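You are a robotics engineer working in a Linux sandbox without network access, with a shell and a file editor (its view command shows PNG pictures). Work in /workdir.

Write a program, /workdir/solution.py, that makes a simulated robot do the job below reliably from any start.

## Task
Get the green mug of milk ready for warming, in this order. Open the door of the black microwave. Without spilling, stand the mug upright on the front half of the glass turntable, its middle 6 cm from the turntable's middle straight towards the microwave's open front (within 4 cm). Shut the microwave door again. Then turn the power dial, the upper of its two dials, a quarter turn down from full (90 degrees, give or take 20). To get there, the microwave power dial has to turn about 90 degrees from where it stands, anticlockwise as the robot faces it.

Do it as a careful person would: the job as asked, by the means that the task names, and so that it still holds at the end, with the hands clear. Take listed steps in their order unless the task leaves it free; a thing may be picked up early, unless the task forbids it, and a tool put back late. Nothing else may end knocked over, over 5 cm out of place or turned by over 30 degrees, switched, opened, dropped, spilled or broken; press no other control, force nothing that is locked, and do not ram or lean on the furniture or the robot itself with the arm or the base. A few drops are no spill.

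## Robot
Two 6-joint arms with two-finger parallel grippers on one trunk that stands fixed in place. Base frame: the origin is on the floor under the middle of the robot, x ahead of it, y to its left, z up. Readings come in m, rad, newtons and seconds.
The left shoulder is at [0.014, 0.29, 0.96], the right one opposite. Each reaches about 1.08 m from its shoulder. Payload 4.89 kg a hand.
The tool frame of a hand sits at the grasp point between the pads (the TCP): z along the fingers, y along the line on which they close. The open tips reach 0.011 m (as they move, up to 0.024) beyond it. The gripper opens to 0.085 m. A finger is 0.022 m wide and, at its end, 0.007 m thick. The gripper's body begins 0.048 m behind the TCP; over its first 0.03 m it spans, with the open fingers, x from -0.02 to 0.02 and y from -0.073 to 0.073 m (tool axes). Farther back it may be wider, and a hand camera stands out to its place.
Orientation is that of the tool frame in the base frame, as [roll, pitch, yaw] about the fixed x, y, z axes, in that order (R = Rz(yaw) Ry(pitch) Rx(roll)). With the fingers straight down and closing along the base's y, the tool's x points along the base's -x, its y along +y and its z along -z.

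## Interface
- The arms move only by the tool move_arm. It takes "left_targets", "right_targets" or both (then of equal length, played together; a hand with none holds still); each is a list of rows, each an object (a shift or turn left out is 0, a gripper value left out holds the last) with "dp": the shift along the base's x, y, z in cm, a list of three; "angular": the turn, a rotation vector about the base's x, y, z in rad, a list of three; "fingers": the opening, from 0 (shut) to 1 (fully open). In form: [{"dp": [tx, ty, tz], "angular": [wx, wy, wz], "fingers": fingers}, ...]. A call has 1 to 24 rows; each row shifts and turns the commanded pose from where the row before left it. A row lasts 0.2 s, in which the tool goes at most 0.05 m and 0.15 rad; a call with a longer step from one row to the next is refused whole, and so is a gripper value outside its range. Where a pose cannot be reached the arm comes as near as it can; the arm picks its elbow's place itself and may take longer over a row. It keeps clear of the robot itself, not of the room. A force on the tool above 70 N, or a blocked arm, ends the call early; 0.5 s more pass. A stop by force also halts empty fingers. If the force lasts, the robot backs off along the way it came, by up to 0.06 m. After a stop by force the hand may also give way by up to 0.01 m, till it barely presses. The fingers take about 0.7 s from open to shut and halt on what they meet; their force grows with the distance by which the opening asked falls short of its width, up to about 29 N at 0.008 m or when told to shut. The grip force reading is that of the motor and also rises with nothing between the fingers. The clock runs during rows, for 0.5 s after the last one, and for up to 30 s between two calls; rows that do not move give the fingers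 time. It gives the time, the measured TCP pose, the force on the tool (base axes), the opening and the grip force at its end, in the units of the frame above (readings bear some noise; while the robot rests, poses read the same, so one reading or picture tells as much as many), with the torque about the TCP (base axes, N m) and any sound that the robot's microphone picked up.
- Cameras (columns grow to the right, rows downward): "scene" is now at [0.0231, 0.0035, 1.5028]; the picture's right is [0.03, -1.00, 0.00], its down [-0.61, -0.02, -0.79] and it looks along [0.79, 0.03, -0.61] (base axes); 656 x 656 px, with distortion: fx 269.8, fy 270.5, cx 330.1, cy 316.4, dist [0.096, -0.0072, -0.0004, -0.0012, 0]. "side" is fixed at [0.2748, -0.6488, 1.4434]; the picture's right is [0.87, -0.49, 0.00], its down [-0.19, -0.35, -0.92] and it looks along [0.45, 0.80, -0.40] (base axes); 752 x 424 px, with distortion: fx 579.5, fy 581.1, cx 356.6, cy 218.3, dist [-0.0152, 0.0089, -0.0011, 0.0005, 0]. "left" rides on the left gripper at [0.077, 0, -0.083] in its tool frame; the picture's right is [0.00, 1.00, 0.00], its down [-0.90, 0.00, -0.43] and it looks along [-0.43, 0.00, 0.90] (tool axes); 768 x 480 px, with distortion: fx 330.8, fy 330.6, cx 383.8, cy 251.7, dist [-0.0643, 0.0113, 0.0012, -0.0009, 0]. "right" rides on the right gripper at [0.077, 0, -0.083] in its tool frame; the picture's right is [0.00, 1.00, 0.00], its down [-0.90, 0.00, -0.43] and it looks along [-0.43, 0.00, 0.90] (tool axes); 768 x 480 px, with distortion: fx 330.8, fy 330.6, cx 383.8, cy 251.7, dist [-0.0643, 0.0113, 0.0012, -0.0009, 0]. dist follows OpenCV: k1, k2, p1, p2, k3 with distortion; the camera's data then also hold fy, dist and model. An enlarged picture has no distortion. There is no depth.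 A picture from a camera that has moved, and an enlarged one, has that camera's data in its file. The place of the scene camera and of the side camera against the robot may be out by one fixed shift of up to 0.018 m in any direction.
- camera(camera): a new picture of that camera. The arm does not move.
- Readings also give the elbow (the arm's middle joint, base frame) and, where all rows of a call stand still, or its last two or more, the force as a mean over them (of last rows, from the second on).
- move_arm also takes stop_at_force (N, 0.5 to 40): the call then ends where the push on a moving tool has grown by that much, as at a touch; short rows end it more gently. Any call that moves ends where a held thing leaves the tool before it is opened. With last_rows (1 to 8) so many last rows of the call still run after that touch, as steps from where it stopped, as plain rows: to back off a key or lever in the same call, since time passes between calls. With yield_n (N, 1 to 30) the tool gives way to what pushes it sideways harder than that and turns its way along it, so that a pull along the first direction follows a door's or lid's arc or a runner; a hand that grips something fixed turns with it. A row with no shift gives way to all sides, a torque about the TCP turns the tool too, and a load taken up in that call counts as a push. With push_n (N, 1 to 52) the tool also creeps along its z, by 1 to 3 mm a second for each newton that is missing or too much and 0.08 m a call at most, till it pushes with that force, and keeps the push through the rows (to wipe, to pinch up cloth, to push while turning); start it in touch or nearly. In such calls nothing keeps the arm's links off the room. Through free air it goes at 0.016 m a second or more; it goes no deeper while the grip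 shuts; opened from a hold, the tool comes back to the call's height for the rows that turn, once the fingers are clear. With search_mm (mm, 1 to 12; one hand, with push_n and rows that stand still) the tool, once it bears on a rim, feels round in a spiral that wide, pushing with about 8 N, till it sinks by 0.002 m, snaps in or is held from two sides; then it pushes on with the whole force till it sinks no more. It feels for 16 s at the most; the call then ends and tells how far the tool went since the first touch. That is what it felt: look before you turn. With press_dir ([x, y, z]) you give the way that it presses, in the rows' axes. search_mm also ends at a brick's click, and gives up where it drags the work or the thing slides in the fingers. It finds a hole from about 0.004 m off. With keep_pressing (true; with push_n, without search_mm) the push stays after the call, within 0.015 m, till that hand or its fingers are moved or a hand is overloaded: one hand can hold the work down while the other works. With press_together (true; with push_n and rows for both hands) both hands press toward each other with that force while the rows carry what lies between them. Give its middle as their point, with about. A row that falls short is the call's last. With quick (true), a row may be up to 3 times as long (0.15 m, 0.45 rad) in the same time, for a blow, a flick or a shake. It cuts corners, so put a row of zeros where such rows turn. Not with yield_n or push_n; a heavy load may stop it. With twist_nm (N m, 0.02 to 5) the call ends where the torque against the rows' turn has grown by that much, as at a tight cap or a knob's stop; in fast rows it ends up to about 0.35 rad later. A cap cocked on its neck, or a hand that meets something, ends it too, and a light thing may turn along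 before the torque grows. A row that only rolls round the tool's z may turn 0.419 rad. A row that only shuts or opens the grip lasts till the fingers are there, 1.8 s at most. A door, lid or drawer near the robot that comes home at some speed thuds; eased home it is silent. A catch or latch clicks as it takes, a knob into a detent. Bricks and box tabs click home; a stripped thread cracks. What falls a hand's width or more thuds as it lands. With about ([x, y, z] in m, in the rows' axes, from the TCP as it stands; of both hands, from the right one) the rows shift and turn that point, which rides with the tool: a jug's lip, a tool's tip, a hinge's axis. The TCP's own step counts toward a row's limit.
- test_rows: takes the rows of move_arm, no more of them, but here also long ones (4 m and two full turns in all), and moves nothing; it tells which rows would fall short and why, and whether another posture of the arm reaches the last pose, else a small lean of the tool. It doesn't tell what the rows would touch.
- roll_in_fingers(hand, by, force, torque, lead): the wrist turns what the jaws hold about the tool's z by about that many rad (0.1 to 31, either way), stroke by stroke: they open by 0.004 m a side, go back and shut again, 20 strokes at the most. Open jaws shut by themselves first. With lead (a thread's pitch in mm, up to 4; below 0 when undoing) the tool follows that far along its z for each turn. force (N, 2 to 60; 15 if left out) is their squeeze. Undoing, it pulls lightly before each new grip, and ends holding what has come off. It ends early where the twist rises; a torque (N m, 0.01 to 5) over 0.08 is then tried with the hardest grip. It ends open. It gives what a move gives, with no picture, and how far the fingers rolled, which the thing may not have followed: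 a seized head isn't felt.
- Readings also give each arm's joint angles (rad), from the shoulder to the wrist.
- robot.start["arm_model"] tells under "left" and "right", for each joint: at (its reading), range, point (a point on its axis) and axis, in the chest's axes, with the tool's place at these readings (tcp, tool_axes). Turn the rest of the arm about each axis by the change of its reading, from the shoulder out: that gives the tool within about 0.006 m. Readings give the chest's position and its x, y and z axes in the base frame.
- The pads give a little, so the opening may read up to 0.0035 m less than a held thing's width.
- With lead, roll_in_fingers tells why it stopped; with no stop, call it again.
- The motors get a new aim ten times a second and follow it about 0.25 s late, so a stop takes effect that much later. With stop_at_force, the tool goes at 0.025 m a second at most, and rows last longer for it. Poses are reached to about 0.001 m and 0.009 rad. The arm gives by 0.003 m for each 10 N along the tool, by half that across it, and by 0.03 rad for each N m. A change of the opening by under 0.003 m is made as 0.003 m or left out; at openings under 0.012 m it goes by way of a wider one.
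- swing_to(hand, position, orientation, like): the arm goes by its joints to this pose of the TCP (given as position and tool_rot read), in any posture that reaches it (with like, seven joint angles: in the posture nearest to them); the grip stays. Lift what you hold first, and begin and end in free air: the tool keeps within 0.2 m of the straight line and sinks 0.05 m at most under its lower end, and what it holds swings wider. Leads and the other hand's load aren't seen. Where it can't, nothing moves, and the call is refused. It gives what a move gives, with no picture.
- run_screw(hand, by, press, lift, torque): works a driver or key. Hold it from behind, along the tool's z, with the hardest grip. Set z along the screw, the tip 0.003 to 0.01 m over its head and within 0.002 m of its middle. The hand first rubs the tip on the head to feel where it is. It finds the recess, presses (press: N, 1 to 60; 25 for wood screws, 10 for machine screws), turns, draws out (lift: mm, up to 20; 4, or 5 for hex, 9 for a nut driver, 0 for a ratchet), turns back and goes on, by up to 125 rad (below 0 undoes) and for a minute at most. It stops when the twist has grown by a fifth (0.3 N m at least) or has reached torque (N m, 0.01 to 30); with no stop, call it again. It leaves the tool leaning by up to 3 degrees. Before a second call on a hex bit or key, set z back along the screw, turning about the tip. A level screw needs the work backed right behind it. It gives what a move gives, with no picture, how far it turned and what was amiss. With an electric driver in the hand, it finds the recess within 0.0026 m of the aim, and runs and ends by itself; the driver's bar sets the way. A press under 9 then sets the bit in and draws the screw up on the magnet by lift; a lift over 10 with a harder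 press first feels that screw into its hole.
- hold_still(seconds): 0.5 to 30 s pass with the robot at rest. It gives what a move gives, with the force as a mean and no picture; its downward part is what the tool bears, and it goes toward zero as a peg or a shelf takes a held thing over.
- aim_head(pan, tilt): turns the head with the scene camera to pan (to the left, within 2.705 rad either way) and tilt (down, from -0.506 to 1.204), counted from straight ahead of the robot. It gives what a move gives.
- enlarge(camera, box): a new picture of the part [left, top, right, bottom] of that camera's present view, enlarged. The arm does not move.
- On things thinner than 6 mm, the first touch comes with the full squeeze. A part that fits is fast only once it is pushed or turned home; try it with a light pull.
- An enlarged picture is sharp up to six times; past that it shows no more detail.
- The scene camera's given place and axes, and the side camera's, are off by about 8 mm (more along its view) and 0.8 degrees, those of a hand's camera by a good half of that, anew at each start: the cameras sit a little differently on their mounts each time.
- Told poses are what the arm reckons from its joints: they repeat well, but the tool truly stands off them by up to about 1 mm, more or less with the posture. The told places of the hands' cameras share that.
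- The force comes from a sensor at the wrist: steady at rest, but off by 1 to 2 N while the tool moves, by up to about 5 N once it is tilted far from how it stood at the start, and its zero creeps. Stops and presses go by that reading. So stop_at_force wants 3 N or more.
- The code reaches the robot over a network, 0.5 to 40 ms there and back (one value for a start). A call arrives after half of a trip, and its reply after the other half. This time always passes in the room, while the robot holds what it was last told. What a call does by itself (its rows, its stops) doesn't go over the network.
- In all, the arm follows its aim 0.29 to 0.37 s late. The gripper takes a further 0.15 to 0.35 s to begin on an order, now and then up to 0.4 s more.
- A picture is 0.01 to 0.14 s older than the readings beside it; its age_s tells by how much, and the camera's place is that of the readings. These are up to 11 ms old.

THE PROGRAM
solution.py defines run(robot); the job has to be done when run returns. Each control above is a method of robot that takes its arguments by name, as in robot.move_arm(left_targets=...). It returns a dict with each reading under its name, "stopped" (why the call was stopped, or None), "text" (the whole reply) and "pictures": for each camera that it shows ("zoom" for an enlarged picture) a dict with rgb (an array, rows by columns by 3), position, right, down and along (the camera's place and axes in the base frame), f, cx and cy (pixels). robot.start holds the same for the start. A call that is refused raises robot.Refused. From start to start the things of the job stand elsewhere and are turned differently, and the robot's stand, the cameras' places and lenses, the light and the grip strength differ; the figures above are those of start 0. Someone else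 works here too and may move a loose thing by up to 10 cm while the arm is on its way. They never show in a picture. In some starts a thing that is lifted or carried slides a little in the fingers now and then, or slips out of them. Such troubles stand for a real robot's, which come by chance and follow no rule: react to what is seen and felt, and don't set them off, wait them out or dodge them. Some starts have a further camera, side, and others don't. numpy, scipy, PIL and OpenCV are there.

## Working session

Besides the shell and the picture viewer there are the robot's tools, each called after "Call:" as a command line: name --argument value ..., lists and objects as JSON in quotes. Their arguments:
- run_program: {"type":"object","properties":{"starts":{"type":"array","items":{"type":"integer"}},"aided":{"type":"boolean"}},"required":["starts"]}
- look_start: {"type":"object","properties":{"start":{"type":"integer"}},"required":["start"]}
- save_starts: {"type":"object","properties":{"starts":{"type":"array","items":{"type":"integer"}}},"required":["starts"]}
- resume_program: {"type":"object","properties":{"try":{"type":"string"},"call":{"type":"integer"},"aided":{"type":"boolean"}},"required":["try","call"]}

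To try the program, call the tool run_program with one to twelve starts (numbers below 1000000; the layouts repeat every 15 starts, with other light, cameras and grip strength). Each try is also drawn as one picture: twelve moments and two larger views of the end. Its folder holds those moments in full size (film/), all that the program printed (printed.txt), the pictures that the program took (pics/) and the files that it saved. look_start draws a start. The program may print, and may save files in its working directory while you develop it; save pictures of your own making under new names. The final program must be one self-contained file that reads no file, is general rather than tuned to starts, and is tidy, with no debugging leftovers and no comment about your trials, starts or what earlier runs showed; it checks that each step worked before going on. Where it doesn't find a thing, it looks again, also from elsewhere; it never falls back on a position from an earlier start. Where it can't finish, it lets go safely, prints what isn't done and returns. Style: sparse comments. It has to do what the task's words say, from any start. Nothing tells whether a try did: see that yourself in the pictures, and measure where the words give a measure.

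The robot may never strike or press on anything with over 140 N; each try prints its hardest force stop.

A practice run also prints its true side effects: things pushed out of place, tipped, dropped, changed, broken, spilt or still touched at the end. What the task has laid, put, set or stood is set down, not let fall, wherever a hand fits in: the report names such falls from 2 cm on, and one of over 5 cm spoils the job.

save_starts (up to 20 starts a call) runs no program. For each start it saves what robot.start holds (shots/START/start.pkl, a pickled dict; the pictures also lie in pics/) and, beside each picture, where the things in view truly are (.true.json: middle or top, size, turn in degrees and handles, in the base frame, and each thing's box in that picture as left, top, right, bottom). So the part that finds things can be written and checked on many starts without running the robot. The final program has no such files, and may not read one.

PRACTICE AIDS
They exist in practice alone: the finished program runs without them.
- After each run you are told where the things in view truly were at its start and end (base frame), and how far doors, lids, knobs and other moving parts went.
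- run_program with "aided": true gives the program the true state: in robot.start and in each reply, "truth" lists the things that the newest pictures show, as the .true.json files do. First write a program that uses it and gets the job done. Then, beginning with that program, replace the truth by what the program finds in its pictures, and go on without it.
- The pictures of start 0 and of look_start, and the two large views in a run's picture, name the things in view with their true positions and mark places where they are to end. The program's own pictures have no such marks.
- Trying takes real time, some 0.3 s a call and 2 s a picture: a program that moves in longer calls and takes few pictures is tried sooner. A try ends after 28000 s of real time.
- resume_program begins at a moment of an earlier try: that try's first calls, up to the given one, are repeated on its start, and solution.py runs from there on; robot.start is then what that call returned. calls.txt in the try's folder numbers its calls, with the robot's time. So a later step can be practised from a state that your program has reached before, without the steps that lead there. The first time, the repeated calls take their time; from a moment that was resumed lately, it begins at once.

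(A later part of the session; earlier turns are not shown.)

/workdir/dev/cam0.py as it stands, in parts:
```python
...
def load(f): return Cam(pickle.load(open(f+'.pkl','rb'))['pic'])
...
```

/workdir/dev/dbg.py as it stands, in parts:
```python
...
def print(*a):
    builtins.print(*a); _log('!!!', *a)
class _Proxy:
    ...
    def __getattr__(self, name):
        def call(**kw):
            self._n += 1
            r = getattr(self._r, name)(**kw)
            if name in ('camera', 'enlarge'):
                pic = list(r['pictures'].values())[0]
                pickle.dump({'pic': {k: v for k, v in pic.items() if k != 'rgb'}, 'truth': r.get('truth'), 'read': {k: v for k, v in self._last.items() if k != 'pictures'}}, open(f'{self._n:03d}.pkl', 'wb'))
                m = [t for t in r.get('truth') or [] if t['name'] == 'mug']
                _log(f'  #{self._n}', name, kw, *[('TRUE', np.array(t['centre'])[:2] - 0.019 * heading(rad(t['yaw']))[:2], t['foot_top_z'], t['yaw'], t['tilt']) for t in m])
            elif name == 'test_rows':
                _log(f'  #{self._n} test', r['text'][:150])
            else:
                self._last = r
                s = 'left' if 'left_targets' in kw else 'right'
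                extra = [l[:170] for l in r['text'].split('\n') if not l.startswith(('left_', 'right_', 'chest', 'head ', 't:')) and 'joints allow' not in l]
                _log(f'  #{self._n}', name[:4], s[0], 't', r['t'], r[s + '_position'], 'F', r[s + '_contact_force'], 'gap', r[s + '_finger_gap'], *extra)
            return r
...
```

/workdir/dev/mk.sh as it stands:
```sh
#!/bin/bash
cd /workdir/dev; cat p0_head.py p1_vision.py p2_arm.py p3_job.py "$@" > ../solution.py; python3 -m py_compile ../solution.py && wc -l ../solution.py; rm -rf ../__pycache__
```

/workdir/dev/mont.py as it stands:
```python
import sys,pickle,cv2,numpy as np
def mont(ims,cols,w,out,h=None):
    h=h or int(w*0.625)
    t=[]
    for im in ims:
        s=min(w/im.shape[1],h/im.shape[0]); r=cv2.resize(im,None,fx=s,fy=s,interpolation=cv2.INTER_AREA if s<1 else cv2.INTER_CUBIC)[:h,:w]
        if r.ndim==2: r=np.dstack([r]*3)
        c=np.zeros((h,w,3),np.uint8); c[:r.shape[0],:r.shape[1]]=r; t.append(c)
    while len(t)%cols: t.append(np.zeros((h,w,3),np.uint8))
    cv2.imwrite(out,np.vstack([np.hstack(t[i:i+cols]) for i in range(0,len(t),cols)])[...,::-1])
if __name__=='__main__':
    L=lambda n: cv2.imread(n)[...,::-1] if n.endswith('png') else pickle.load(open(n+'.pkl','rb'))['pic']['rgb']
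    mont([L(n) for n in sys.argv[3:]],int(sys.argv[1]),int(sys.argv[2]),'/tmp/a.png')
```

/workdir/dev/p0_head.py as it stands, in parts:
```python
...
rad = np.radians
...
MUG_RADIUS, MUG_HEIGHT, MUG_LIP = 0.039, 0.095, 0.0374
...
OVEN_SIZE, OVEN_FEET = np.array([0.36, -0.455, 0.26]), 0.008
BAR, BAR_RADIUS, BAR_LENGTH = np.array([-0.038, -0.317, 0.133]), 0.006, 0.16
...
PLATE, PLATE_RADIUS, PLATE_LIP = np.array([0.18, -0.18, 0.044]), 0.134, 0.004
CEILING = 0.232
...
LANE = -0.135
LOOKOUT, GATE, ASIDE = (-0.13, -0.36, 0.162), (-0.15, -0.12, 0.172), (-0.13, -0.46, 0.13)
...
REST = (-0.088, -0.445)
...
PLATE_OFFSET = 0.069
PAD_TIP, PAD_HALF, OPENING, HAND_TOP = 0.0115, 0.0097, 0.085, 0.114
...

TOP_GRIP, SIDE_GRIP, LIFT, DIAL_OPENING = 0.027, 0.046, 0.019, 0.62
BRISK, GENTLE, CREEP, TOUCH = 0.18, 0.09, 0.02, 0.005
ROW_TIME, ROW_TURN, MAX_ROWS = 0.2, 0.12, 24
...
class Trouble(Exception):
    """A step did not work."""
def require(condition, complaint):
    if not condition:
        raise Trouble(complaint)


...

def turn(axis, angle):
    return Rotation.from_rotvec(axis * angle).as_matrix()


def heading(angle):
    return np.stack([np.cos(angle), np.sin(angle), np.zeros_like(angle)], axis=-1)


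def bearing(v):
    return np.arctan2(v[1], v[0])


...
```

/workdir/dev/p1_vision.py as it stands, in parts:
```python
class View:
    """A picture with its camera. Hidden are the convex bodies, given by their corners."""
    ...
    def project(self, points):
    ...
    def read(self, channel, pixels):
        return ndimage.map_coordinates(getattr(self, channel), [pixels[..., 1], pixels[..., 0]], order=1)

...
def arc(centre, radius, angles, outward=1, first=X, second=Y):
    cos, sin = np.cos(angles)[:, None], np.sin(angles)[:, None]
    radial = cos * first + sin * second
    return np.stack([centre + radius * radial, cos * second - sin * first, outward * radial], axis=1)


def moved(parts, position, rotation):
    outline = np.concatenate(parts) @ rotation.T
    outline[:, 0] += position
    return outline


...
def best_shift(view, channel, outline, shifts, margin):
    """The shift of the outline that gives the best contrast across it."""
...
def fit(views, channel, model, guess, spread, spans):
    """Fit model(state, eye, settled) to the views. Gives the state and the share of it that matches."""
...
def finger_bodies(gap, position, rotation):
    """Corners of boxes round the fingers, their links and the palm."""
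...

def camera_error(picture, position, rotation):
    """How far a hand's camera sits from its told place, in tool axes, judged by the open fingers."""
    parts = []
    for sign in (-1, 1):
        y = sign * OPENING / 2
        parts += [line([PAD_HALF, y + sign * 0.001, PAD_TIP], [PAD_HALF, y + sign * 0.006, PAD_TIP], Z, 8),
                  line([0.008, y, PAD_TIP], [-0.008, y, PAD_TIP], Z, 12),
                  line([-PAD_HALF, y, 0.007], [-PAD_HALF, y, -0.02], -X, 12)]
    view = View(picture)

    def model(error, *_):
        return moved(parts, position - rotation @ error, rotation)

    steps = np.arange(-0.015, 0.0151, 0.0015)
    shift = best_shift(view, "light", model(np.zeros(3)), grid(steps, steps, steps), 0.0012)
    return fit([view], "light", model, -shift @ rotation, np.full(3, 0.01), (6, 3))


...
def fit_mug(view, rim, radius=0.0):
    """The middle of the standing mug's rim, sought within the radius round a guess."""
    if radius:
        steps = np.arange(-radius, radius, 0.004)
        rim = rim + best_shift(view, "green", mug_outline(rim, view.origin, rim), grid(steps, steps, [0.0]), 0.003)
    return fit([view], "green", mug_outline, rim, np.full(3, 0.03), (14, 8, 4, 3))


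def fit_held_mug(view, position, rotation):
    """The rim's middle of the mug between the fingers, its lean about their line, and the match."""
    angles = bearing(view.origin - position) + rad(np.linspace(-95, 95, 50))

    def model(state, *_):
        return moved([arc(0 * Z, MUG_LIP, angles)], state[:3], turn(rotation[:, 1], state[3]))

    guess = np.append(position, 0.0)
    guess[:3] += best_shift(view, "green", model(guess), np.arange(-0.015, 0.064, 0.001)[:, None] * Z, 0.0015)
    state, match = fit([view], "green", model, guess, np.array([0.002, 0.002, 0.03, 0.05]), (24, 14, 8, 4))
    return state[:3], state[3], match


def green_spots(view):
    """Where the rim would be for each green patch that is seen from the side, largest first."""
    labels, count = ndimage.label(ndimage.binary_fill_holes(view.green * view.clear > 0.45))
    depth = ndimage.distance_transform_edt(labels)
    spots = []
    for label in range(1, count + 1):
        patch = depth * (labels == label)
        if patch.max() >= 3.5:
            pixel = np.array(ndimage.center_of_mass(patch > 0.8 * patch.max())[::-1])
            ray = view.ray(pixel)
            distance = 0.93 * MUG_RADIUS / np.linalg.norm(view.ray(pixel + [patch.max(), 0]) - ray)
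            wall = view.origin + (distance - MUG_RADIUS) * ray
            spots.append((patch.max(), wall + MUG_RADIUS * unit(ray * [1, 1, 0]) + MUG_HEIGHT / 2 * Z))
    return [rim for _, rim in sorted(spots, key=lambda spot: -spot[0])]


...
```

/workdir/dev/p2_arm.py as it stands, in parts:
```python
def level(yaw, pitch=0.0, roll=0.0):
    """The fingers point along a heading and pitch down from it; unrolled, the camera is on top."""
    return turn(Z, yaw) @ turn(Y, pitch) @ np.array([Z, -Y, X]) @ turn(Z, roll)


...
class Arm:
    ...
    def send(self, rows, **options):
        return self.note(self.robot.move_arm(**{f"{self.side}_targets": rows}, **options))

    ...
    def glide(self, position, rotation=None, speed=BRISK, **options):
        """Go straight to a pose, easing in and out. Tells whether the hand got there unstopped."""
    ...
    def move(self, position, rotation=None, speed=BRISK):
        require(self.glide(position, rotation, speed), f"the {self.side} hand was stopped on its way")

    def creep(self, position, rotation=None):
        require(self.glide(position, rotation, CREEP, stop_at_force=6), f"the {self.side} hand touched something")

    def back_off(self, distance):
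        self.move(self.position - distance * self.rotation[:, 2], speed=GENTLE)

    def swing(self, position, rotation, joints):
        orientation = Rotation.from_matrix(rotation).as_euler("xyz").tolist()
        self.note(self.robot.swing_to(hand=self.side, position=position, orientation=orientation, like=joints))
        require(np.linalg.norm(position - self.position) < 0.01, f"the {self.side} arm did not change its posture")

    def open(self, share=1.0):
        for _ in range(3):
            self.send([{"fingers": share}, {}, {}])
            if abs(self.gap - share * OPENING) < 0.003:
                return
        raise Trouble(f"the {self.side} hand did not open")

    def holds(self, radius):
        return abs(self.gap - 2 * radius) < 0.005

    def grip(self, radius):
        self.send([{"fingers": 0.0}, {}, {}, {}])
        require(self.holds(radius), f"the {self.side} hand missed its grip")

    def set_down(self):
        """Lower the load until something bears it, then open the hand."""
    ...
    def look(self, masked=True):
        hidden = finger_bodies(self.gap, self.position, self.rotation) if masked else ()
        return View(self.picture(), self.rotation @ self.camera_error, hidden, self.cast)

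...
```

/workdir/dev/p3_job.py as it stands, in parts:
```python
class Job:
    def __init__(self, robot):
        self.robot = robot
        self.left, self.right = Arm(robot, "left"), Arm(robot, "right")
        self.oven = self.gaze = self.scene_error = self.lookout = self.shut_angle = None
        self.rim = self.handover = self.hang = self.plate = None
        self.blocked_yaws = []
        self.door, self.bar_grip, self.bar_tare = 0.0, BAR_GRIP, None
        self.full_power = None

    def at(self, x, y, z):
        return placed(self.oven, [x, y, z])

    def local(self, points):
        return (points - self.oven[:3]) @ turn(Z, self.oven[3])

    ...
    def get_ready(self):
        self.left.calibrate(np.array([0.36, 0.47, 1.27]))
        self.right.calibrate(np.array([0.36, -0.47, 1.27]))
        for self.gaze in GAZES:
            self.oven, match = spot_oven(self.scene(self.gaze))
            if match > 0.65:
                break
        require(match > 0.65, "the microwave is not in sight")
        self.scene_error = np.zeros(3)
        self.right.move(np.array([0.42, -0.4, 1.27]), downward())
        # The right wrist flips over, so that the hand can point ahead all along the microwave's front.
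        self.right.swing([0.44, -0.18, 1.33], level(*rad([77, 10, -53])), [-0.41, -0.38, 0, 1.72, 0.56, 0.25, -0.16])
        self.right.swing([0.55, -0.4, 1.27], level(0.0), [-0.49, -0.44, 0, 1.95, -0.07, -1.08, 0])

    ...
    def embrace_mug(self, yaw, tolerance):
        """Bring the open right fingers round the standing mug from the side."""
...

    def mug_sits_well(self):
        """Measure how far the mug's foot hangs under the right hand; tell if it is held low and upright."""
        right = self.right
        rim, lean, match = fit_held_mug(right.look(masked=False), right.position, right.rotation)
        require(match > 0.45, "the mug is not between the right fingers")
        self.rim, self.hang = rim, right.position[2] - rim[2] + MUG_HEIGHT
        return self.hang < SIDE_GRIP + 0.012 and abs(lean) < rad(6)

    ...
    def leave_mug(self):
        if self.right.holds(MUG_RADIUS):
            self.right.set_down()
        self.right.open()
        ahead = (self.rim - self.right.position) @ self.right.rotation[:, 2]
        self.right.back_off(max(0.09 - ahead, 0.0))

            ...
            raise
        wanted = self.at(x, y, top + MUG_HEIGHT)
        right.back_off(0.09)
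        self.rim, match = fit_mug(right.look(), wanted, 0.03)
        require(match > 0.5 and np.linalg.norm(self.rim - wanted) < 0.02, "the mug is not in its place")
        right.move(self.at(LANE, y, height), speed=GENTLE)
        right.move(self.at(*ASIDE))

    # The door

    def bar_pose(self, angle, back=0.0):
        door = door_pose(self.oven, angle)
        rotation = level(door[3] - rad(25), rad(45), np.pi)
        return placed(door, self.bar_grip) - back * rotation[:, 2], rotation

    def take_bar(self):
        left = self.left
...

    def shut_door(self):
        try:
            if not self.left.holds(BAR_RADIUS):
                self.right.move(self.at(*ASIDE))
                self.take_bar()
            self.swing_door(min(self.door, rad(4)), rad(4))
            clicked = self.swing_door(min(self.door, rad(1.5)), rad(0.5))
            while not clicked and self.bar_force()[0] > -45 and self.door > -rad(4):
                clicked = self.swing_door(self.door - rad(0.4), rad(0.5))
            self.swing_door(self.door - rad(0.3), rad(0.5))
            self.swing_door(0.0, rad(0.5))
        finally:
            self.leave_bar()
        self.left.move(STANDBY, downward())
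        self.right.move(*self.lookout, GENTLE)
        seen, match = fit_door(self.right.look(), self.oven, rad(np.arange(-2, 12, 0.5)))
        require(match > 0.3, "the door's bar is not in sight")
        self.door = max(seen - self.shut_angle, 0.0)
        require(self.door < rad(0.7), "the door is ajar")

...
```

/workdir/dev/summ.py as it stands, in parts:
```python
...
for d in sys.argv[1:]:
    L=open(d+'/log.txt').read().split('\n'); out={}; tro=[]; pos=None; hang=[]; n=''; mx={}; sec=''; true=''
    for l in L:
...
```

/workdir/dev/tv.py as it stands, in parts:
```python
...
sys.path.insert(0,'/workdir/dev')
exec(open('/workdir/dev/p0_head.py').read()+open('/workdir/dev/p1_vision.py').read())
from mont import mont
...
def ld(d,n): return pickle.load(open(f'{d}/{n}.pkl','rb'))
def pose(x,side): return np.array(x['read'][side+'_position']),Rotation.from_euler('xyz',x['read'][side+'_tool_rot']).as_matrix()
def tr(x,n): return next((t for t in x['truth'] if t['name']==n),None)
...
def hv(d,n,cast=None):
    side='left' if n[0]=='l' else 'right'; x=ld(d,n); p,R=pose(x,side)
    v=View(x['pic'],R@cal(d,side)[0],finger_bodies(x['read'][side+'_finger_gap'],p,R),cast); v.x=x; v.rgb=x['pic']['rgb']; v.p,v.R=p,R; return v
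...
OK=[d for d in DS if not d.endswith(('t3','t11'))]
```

View /tmp/a.png

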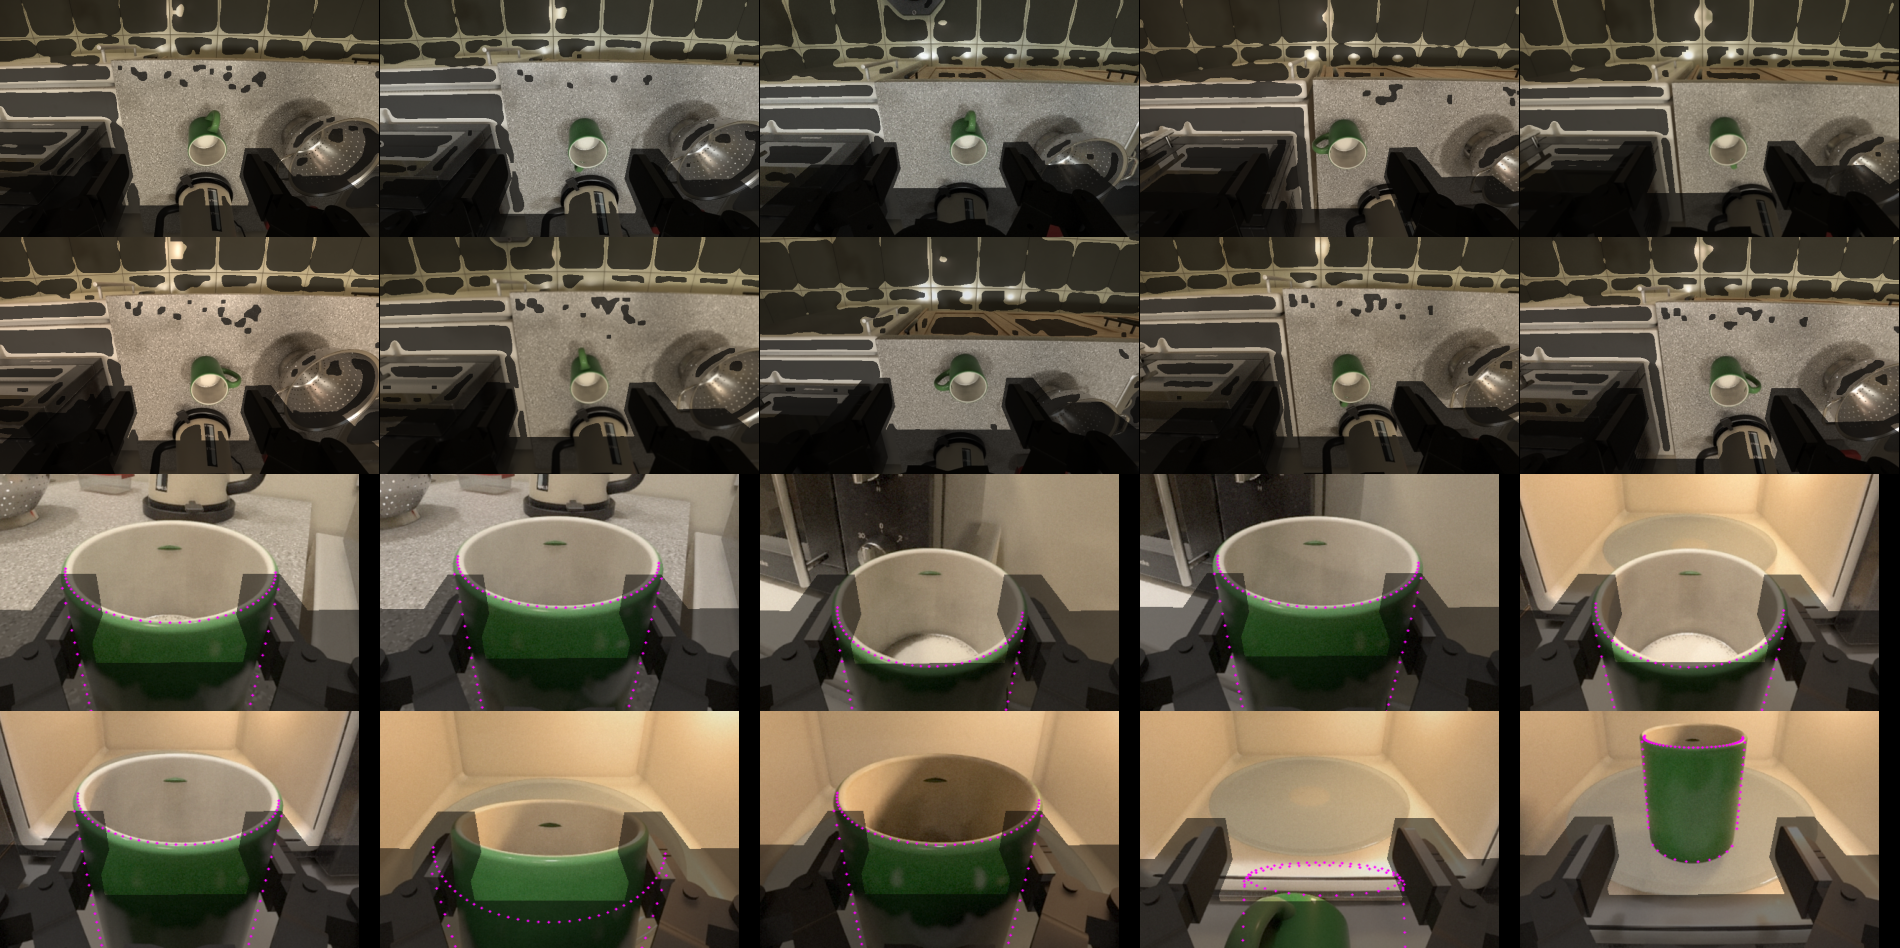

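```bash
cd /workdir; cat > dev/tw.py <<'E'
import pickle,glob,time,sys,os,re
sys.path.insert(0,'/workdir/dev')
exec(''.join(open('/workdir/dev/'+f).read() for f in ('p0_head.py','p1_vision.py','p2_arm.py')))
from mont import mont
np.set_printoptions(precision=1,suppress=True,linewidth=200)
def ld(d,n):
    pk=sorted(glob.glob(d+'/[0-9]*.pkl')); pn=[p for p in sorted(glob.glob(d+'/pics/*.png')) if '/000_' not in p]
    i=pk.index(f'{d}/{n:03d}.pkl'); x=pickle.load(open(pk[i],'rb')); x['pic']['rgb']=np.ascontiguousarray(cv2.imread(pn[i])[...,::-1]); x['cam']=pn[i].split('_')[-1][:-4]; return x
def shots(d,fn):
    """call numbers of the pictures on which fn was run, with the enclosing method"""
    out=[];n=None;sec=None
    for l in open(d+'/log.txt'):
        m=re.match(r'\s+#(\d+) (camera|enlarge)',l)
        if m: n=int(m.group(1))
        elif l[0].isalpha(): sec=l.split()[0]
        elif l.split()[0]==fn and (n,sec) not in out: out.append((n,sec))
    return out
def pose(x): s=x['cam']; return np.array(x['read'][s+'_position']),Rotation.from_euler('xyz',x['read'][s+'_tool_rot']).as_matrix()
def tr(x,n): return next((t for t in x['truth'] or [] if t['name']==n),None)
_c={}
def cal(d,side):
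    if (d,side) not in _c:
        for n,_ in shots(d,'camera_error'):
            x=ld(d,n); _c[d,x['cam']]=camera_error(x['pic'],*pose(x))[0],View(x['pic']).cast
    return _c[d,side]
def vw(d,n,masked=True):
    x=ld(d,n)
    if x['cam'] in('left','right'):
        p,R=pose(x); e,c=cal(d,x['cam'])
        v=View(x['pic'],R@e,finger_bodies(x['read'][x['cam']+'_finger_gap'],p,R) if masked else (),c); v.p,v.R=p,R
    else: v=View(x['pic'])
    v.x=x; v.rgb=x['pic']['rgb']; return v
def true_rim(x):
    m=tr(x,'mug'); p=np.array(m['centre'])-0.019*heading(rad(m['yaw'])); p[2]=m['foot_top_z'][1]; return p,m['yaw']
def draw(v,o=None,g=0.7):
    im=np.ascontiguousarray((255*(v.rgb/255.)**g).astype(np.uint8)); im[v.clear<.5]//=2
    if o is not None:
        for u in v.project(o[:,0]): cv2.circle(im,(int(round(u[0]*8)),int(round(u[1]*8))),10,(255,0,255),-1,cv2.LINE_AA,3)
    return im
if __name__=='__main__' and len(sys.argv)>3:
    mont([ld(sys.argv[1],int(n))['pic']['rgb'] for n in sys.argv[4:]],int(sys.argv[2]),int(sys.argv[3]),'/tmp/a.png')
E
python3 dev/tw.py runs/006_start0 2 700 55 58 61 95
```

```text
(no output)
```

View /tmp/a.png

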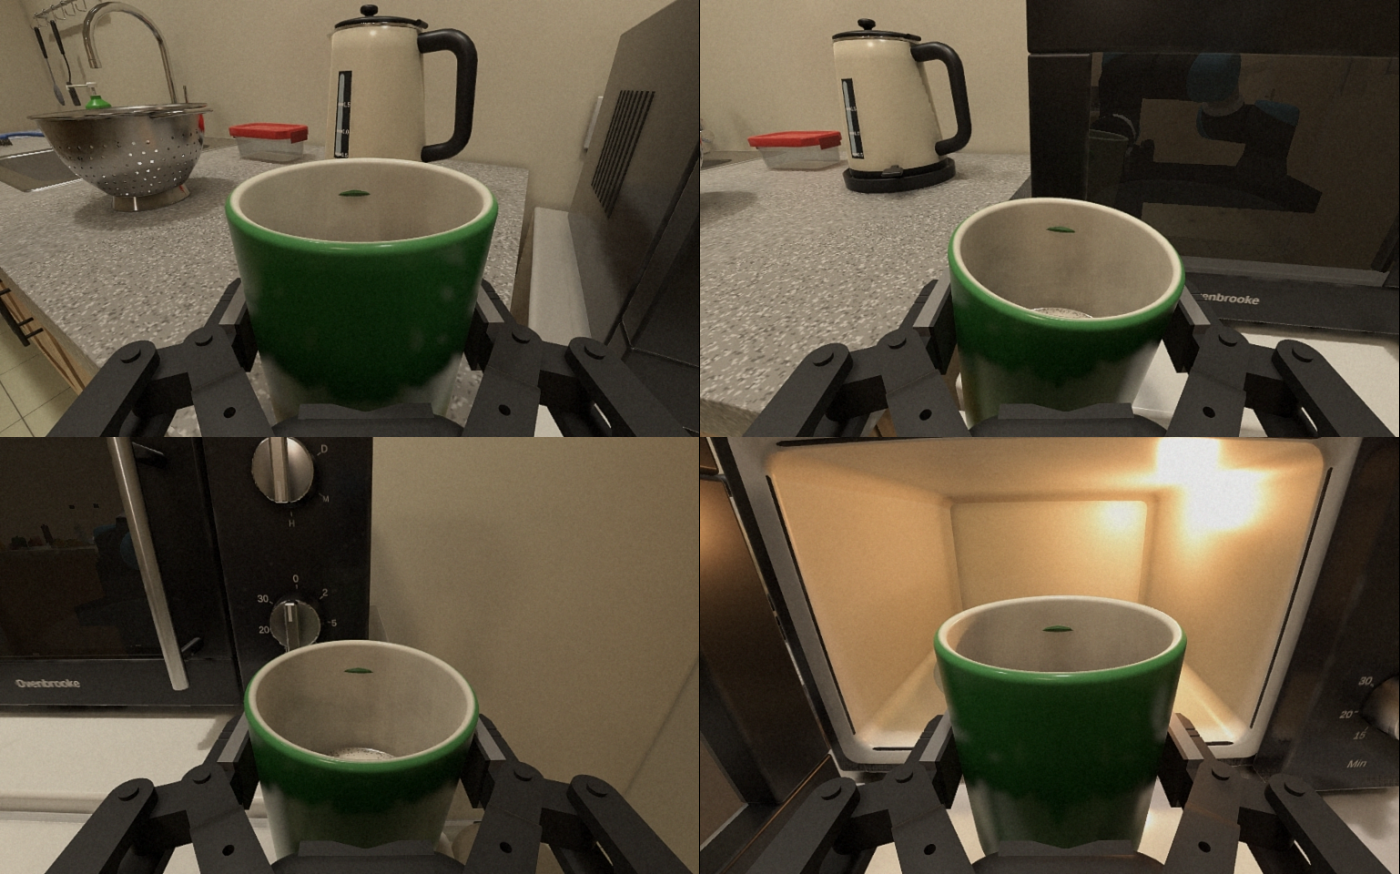

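```bash
cd /workdir/dev; python3 - <<'E'
s=open('p1_vision.py').read()
a,b=s.index('def fit_held_mug'),s.index('def green_spots')
s=s[:a]+'''def fit_held_mug(view, position):
    """The rim's middle of the mug between level fingers, its lean, and the match."""
    angles = bearing(view.origin - position) + rad(np.linspace(-95, 95, 50))

    def model(state, *_):
        return moved([arc(state[2] * Z, MUG_LIP, angles)], position + [*state[:2], 0], turn([*state[3:], 0]))

    guess = np.zeros(5)
    guess[:3] = best_shift(view, "green", model(guess), np.arange(-0.015, 0.064, 0.001)[:, None] * Z, 0.0015)
    state, match = fit([view], "green", model, guess, np.array([0.003, 0.002, 0.03, 0.06, 0.06]), (24, 14, 8, 4))
    rim = position + [*state[:2], 0] + state[2] * turn([*state[3:], 0])[:, 2]
    return rim, np.hypot(*state[3:]), match


'''+s[b:]
open('p1_vision.py','w').write(s)
s=open('p0_head.py').read()
s=s.replace('''def turn(axis, angle):
    return Rotation.from_rotvec(axis * angle).as_matrix()''','''def turn(axis, angle=1.0):
    return Rotation.from_rotvec(np.multiply(axis, angle)).as_matrix()''')
open('p0_head.py','w').write(s)
E
cat > /tmp/t.py <<'E'
exec(open('/workdir/dev/tw.py').read())
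print(np.round(Rotation.from_matrix(level(*rad([77, 10, -53]))).as_euler('xyz'),3).tolist(), Rotation.from_euler('xyz',[np.pi,-np.pi/2,0]).as_matrix()-level(0))
for d in sorted(glob.glob('/workdir/runs/006*')):
    for n,_ in shots(d,'fit_held_mug'):
        v=vw(d,n,False); r,l,m=fit_held_mug(v,v.p); t=tr(v.x,'mug')
        print(d[-6:],n,(r-true_rim(v.x)[0])*1000,round(np.degrees(l),1),t['tilt'],'foot err',round(1000*(r[2]-0.095-t['foot_top_z'][0]),1),m)
E
python3 /tmp/t.py
cat > /tmp/t2.py <<'E'
exec(open('/workdir/dev/tv.py').read())
for d in OK:
    cast=View(ld(d,'cr')['pic']).cast
    for n in ('r2','r3','r4'):
        v=hv(d,n,cast); v.clear[:]=1; r,l,m=fit_held_mug(v,v.p); t=tr(v.x,'mug')
        print(d[-7:],n,(r-true_rim(v.x)[0])*1000,round(np.degrees(l),1),t['tilt'],'foot err',round(1000*(r[2]-0.095-t['foot_top_z'][0]),1),m)
E
python3 /tmp/t2.py
```

```text
[1.788, -0.634, 2.785] [[ 0. -0.  0.]
 [ 0.  0. -0.]
 [ 0.  0. -0.]]
start0 51 [-1.1  0.3 -0.1] 1.4 0 foot err -0.1 0.98
start0 55 [-1.7  0.  -0.2] 1.5 0 foot err -0.2 0.92
start0 56 [-1.7 -0.  -0.3] 1.8 0 foot err -0.3 0.92
start0 58 [ -2.8  -5.6 -15.9] 10.3 6 foot err -3.9 0.64
start0 61 [-2.8 -1.4 -3.2] 1.8 3 foot err 3.8 1.0
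start0 68 [-1.3  0.8  0.9] 1.0 0 foot err 0.9 1.0
start0 72 [-1.3  0.3  0.4] 1.3 0 foot err 0.4 1.0
start0 91 [-1.   1.3 -0.5] 1.5 1 foot err 0.5 0.98
start0 95 [-0.8 -0.2 -1.5] 2.4 0 foot err -1.5 0.86
start1 52 [0.5 0.8 1.6] 1.9 0 foot err 1.6 0.96
start1 56 [-0.2  0.3  1.2] 1.7 0 foot err 1.2 0.94
start1 57 [-0.3  0.4  1.3] 1.8 0 foot err 1.3 0.96
start1 59 [-1.1  0.6  0.5] 0.4 1 foot err 2.5 0.98
start1 62 [-0.1  1.   0.9] 0.3 1 foot err 1.9 1.0
start1 80 [-0.3  0.   1. ] 0.3 1 foot err 2.0 0.96
start1 84 [ 0.2  0.7 -0.2] 2.4 1 foot err 0.8 0.82
start3 52 [0.  0.9 2.3] 1.0 0 foot err 2.3 1.0
start3 56 [0.1 0.6 2.2] 1.1 0 foot err 2.2 1.0
start3 57 [0.1 0.6 2.2] 1.1 0 foot err 2.2 1.0
start3 59 [-0.2  1.   1.7] 0.8 0 foot err 2.7 1.0
start3 62 [0.1 0.8 2.1] 1.0 0 foot err 2.1 1.0
start3 80 [0.2 1.  2.2] 0.8 0 foot err 2.2 0.98
start3 84 [0.  0.8 1.3] 0.6 1 foot err 3.3 0.94
start6 52 [-0.2 -1.2  1. ] 0.9 0 foot err 1.0 1.0
start6 56 [-0.7 -1.4  1.5] 1.1 0 foot err 1.5 1.0
start6 57 [-0.7 -1.4  1.5] 1.0 0 foot err 1.5 1.0
start6 59 [-1.9 -1.3 -0.4] 0.8 1 foot err 2.6 1.0
start6 62 [-2.6 -1.2 -1.5] 1.9 2 foot err 2.5 1.0
start6 80 [-2.3 -0.9 -1.3] 1.9 2 foot err 2.7 1.0
start6 84 [-3.2 -1.1 -1.8] 1.4 2 foot err 2.2 0.96
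_start1 r2 [-0.  -0.1  1.2] 0.7 1 foot err 2.2 1.0
_start1 r3 [-0.5  0.2  1.9] 0.9 0 foot err 2.9 0.98
_start1 r4 [15.2 -0.3 -7.8] 16.2 18 foot err 22.2 0.74
_start2 r2 [-0.4  0.2  1.9] 0.9 0 foot err 1.9 1.0
_start2 r3 [ 0.1 -0.3 -0. ] 3.4 0 foot err 1.0 0.9
_start2 r4 [ 0.6 -0.2 -0.9] 4.1 0 foot err 0.1 0.74
_start5 r2 [ 0.6 -0.2  1.8] 0.4 0 foot err 1.8 1.0
_start5 r3 [-1.1 -0.5  0.4] 0.5 1 foot err 3.4 0.98
_start5 r4 [-0.4 -1.1  0.8] 0.9 1 foot err 3.8 0.82
_start6 r2 [-1.  -1.6  1.3] 0.3 0 foot err 2.3 1.0
_start6 r3 [-1.5 -1.6  1. ] 0.3 1 foot err 2.0 1.0
_start6 r4 [-1.8 -1.3  1.3] 0.7 1 foot err 3.3 0.86
_start9 r2 [0.2 0.4 0.9] 1.5 0 foot err 1.9 1.0
_start9 r3 [-0.2  0.   0.8] 1.5 0 foot err 0.8 0.96
_start9 r4 [-0.1  0.8  1. ] 1.1 0 foot err 1.0 0.72
start12 r2 [0.1 0.6 1.5] 1.4 0 foot err 2.5 1.0
start12 r3 [-0.1  0.1  1.8] 1.9 0 foot err 2.8 0.98
start12 r4 [-0.  -0.1  3.1] 1.0 0 foot err 3.1 0.64
start13 r2 [-1.2 -0.2  0.3] 0.9 1 foot err 3.3 1.0
start13 r3 [-1.7  0.7  0.8] 0.8 1 foot err 2.8 0.98
start13 r4 [-1.8  0.9  2.2] 1.1 1 foot err 4.2 0.82
start14 r2 [-0.5 -0.4  1. ] 0.4 0 foot err 2.0 1.0
start14 r3 [0.  0.2 1.1] 1.0 1 foot err 2.1 0.98
start14 r4 [-0.  -0.1  2.3] 0.5 0 foot err 3.3 1.0
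```

```bash
cd /workdir/dev; python3 - <<'E'
s=open('p2_arm.py').read()
s=s.replace('''    def swing(self, position, rotation, joints):
        orientation = Rotation.from_matrix(rotation).as_euler("xyz").tolist()
''','''    def swing(self, position, orientation, joints):
''')
open('p2_arm.py','w').write(s)
s=open('p3_job.py').read()
s=s.replace("level(*rad([77, 10, -53]))","[1.79, -0.63, 2.79]").replace("[0.55, -0.4, 1.27], level(0.0)","[0.55, -0.4, 1.27], [np.pi, -np.pi / 2, 0.0]")
a,b=s.index('    def mug_sits_well'),s.index('    # The door')
s=s[:a]+'''    def check_hold(self):
        """Measure how far the mug's foot hangs under the right hand. Tells whether that is a good hold."""
        rim, self.lean, match = fit_held_mug(self.right.look(masked=False), self.right.position)
        require(match > 0.4, "the mug is not between the right fingers")
        self.rim, self.hang = rim, self.right.position[2] - rim[2] + MUG_HEIGHT
        return self.hang < SIDE_GRIP + MAX_SLIDE and self.lean < MAX_LEAN

    def lift_mug(self):
        right = self.right
        for _ in range(3):
            self.check_hold()
            right.creep(right.position + (SIDE_GRIP - self.hang) * Z)
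            right.grip(MUG_RADIUS)
            if right.glide(right.position + LIFT * Z, speed=CREEP) and self.check_hold():
                return
            right.set_down()
        raise Trouble("the mug keeps slipping")

    def leave_mug(self):
        right = self.right
        if right.holds(MUG_RADIUS):
            right.set_down()
        right.open()
        right.back_off(np.clip(0.09 - (self.rim - right.position) @ right.rotation[:, 2], 0, 0.09))

    def regain_mug(self):
        """If the mug is no longer in the right hand, take it again where it stands."""
        self.right.send([{}])
        if not self.right.holds(MUG_RADIUS):
            ahead = self.right.rotation[:, 2]
            self.leave_mug()
            self.rim = self.right.position + 0.09 * ahead + (MUG_HEIGHT - self.hang) * Z
            self.embrace_mug(bearing(ahead), 0.05)
            self.lift_mug()

    def carry(self, x, y, foot, yaw=0.0):
        """Bring the middle of the mug's foot to a place in the microwave's frame."""
        self.right.move(self.at(x, y, foot + self.hang), level(self.oven[3] + yaw), GENTLE)

    def park_mug(self):
        """Carry the mug low along the microwave's front, out of the door's way."""
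        self.regain_mug()
        _, y, foot = self.local(self.right.position - self.hang * Z)
        self.carry(LANE, min(y, -0.04), foot)
        self.check_hold()
        self.carry(LANE, min(y, GATE[1]), LOW)
        self.carry(LANE, REST[1], LOW)

    def rest_mug(self):
        """Stand the parked mug on the top that bears the microwave."""
        self.right.creep(self.at(*REST, LOW + self.hang))
        self.right.set_down()

    def insert_mug(self, x, y, top):
        right = self.right
        foot = top + PLATE_LIP + LIFT
        self.carry(LANE, y, LOW)
        self.carry(REST[0], y, LOW)
        self.carry(-0.06, y, foot)
        require(self.check_hold(), "the mug has slid in the fingers")
        for _ in range(3):
            goal = self.at(x, y, min(foot + self.hang, CEILING - HAND_TOP))
            right.creep(np.append(right.position[:2], goal[2]))
            if right.glide(goal, speed=CREEP, stop_at_force=6) or np.linalg.norm(goal - right.position) < 0.008:
                return
            self.check_hold()
            require(self.lean < MAX_LEAN, "the mug has tilted in the fingers")
        raise Trouble("the mug does not go in")

    def load_mug(self):
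        right = self.right
        self.regain_mug()
        if self.local(right.position)[0] > LANE + 0.01 or not self.check_hold():
            self.park_mug()
            if not self.check_hold():
                self.rest_mug()
                self.lift_mug()
                self.carry(LANE, REST[1], LOW)
        x, y, top = self.local(self.plate) - PLATE_OFFSET * X
        self.insert_mug(x, y, top)
        right.set_down()
        right.back_off(0.09)
        self.rim = self.at(x, y, top + MUG_HEIGHT)
        rim, match = fit_mug(right.look(), self.rim, 0.03)
        require(match > 0.5 and np.linalg.norm(rim - self.rim) < 0.02, "the mug is not in its place")
        right.move(self.at(LANE, y, top + LIFT + SIDE_GRIP), speed=GENTLE)

'''+s[b:]
s=s.replace('''    def shut_door(self):
        try:
            if not self.left.holds(BAR_RADIUS):
                self.right.move(self.at(*ASIDE))
''','''    def shut_door(self):
        self.right.move(self.at(*ASIDE))
        try:
            if not self.left.holds(BAR_RADIUS):
''').replace('''        if self.right.holds(MUG_RADIUS):
            self.rest_mug()
            self.leave_mug()
''','''        if self.right.holds(MUG_RADIUS):
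            self.park_mug()
            self.rest_mug()
            self.right.back_off(0.07)
''').replace("self.rim = self.handover = self.hang = self.plate = None","self.rim = self.handover = self.hang = self.lean = self.plate = None")
open('p3_job.py','w').write(s)
s=open('p0_head.py').read()
s=s.replace('''TOP_GRIP, SIDE_GRIP, LIFT, DIAL_OPENING = 0.027, 0.046, 0.019, 0.62
''','''TOP_GRIP, SIDE_GRIP, DIAL_OPENING = 0.027, 0.046, 0.62
LIFT, MAX_SLIDE, MAX_LEAN = 0.019, 0.012, rad(7)
LOW = LIFT - OVEN_FEET
''').replace("0.18, 0.09, 0.02, 0.005","0.18, 0.09, 0.024, 0.005")
open('p0_head.py','w').write(s)
E
sed -i 's/    builtins.print(\*a); _log/    builtins.print(*a); _log/' dbg.py; bash mk.sh dbg.py
```

```text
978 ../solution.py
```

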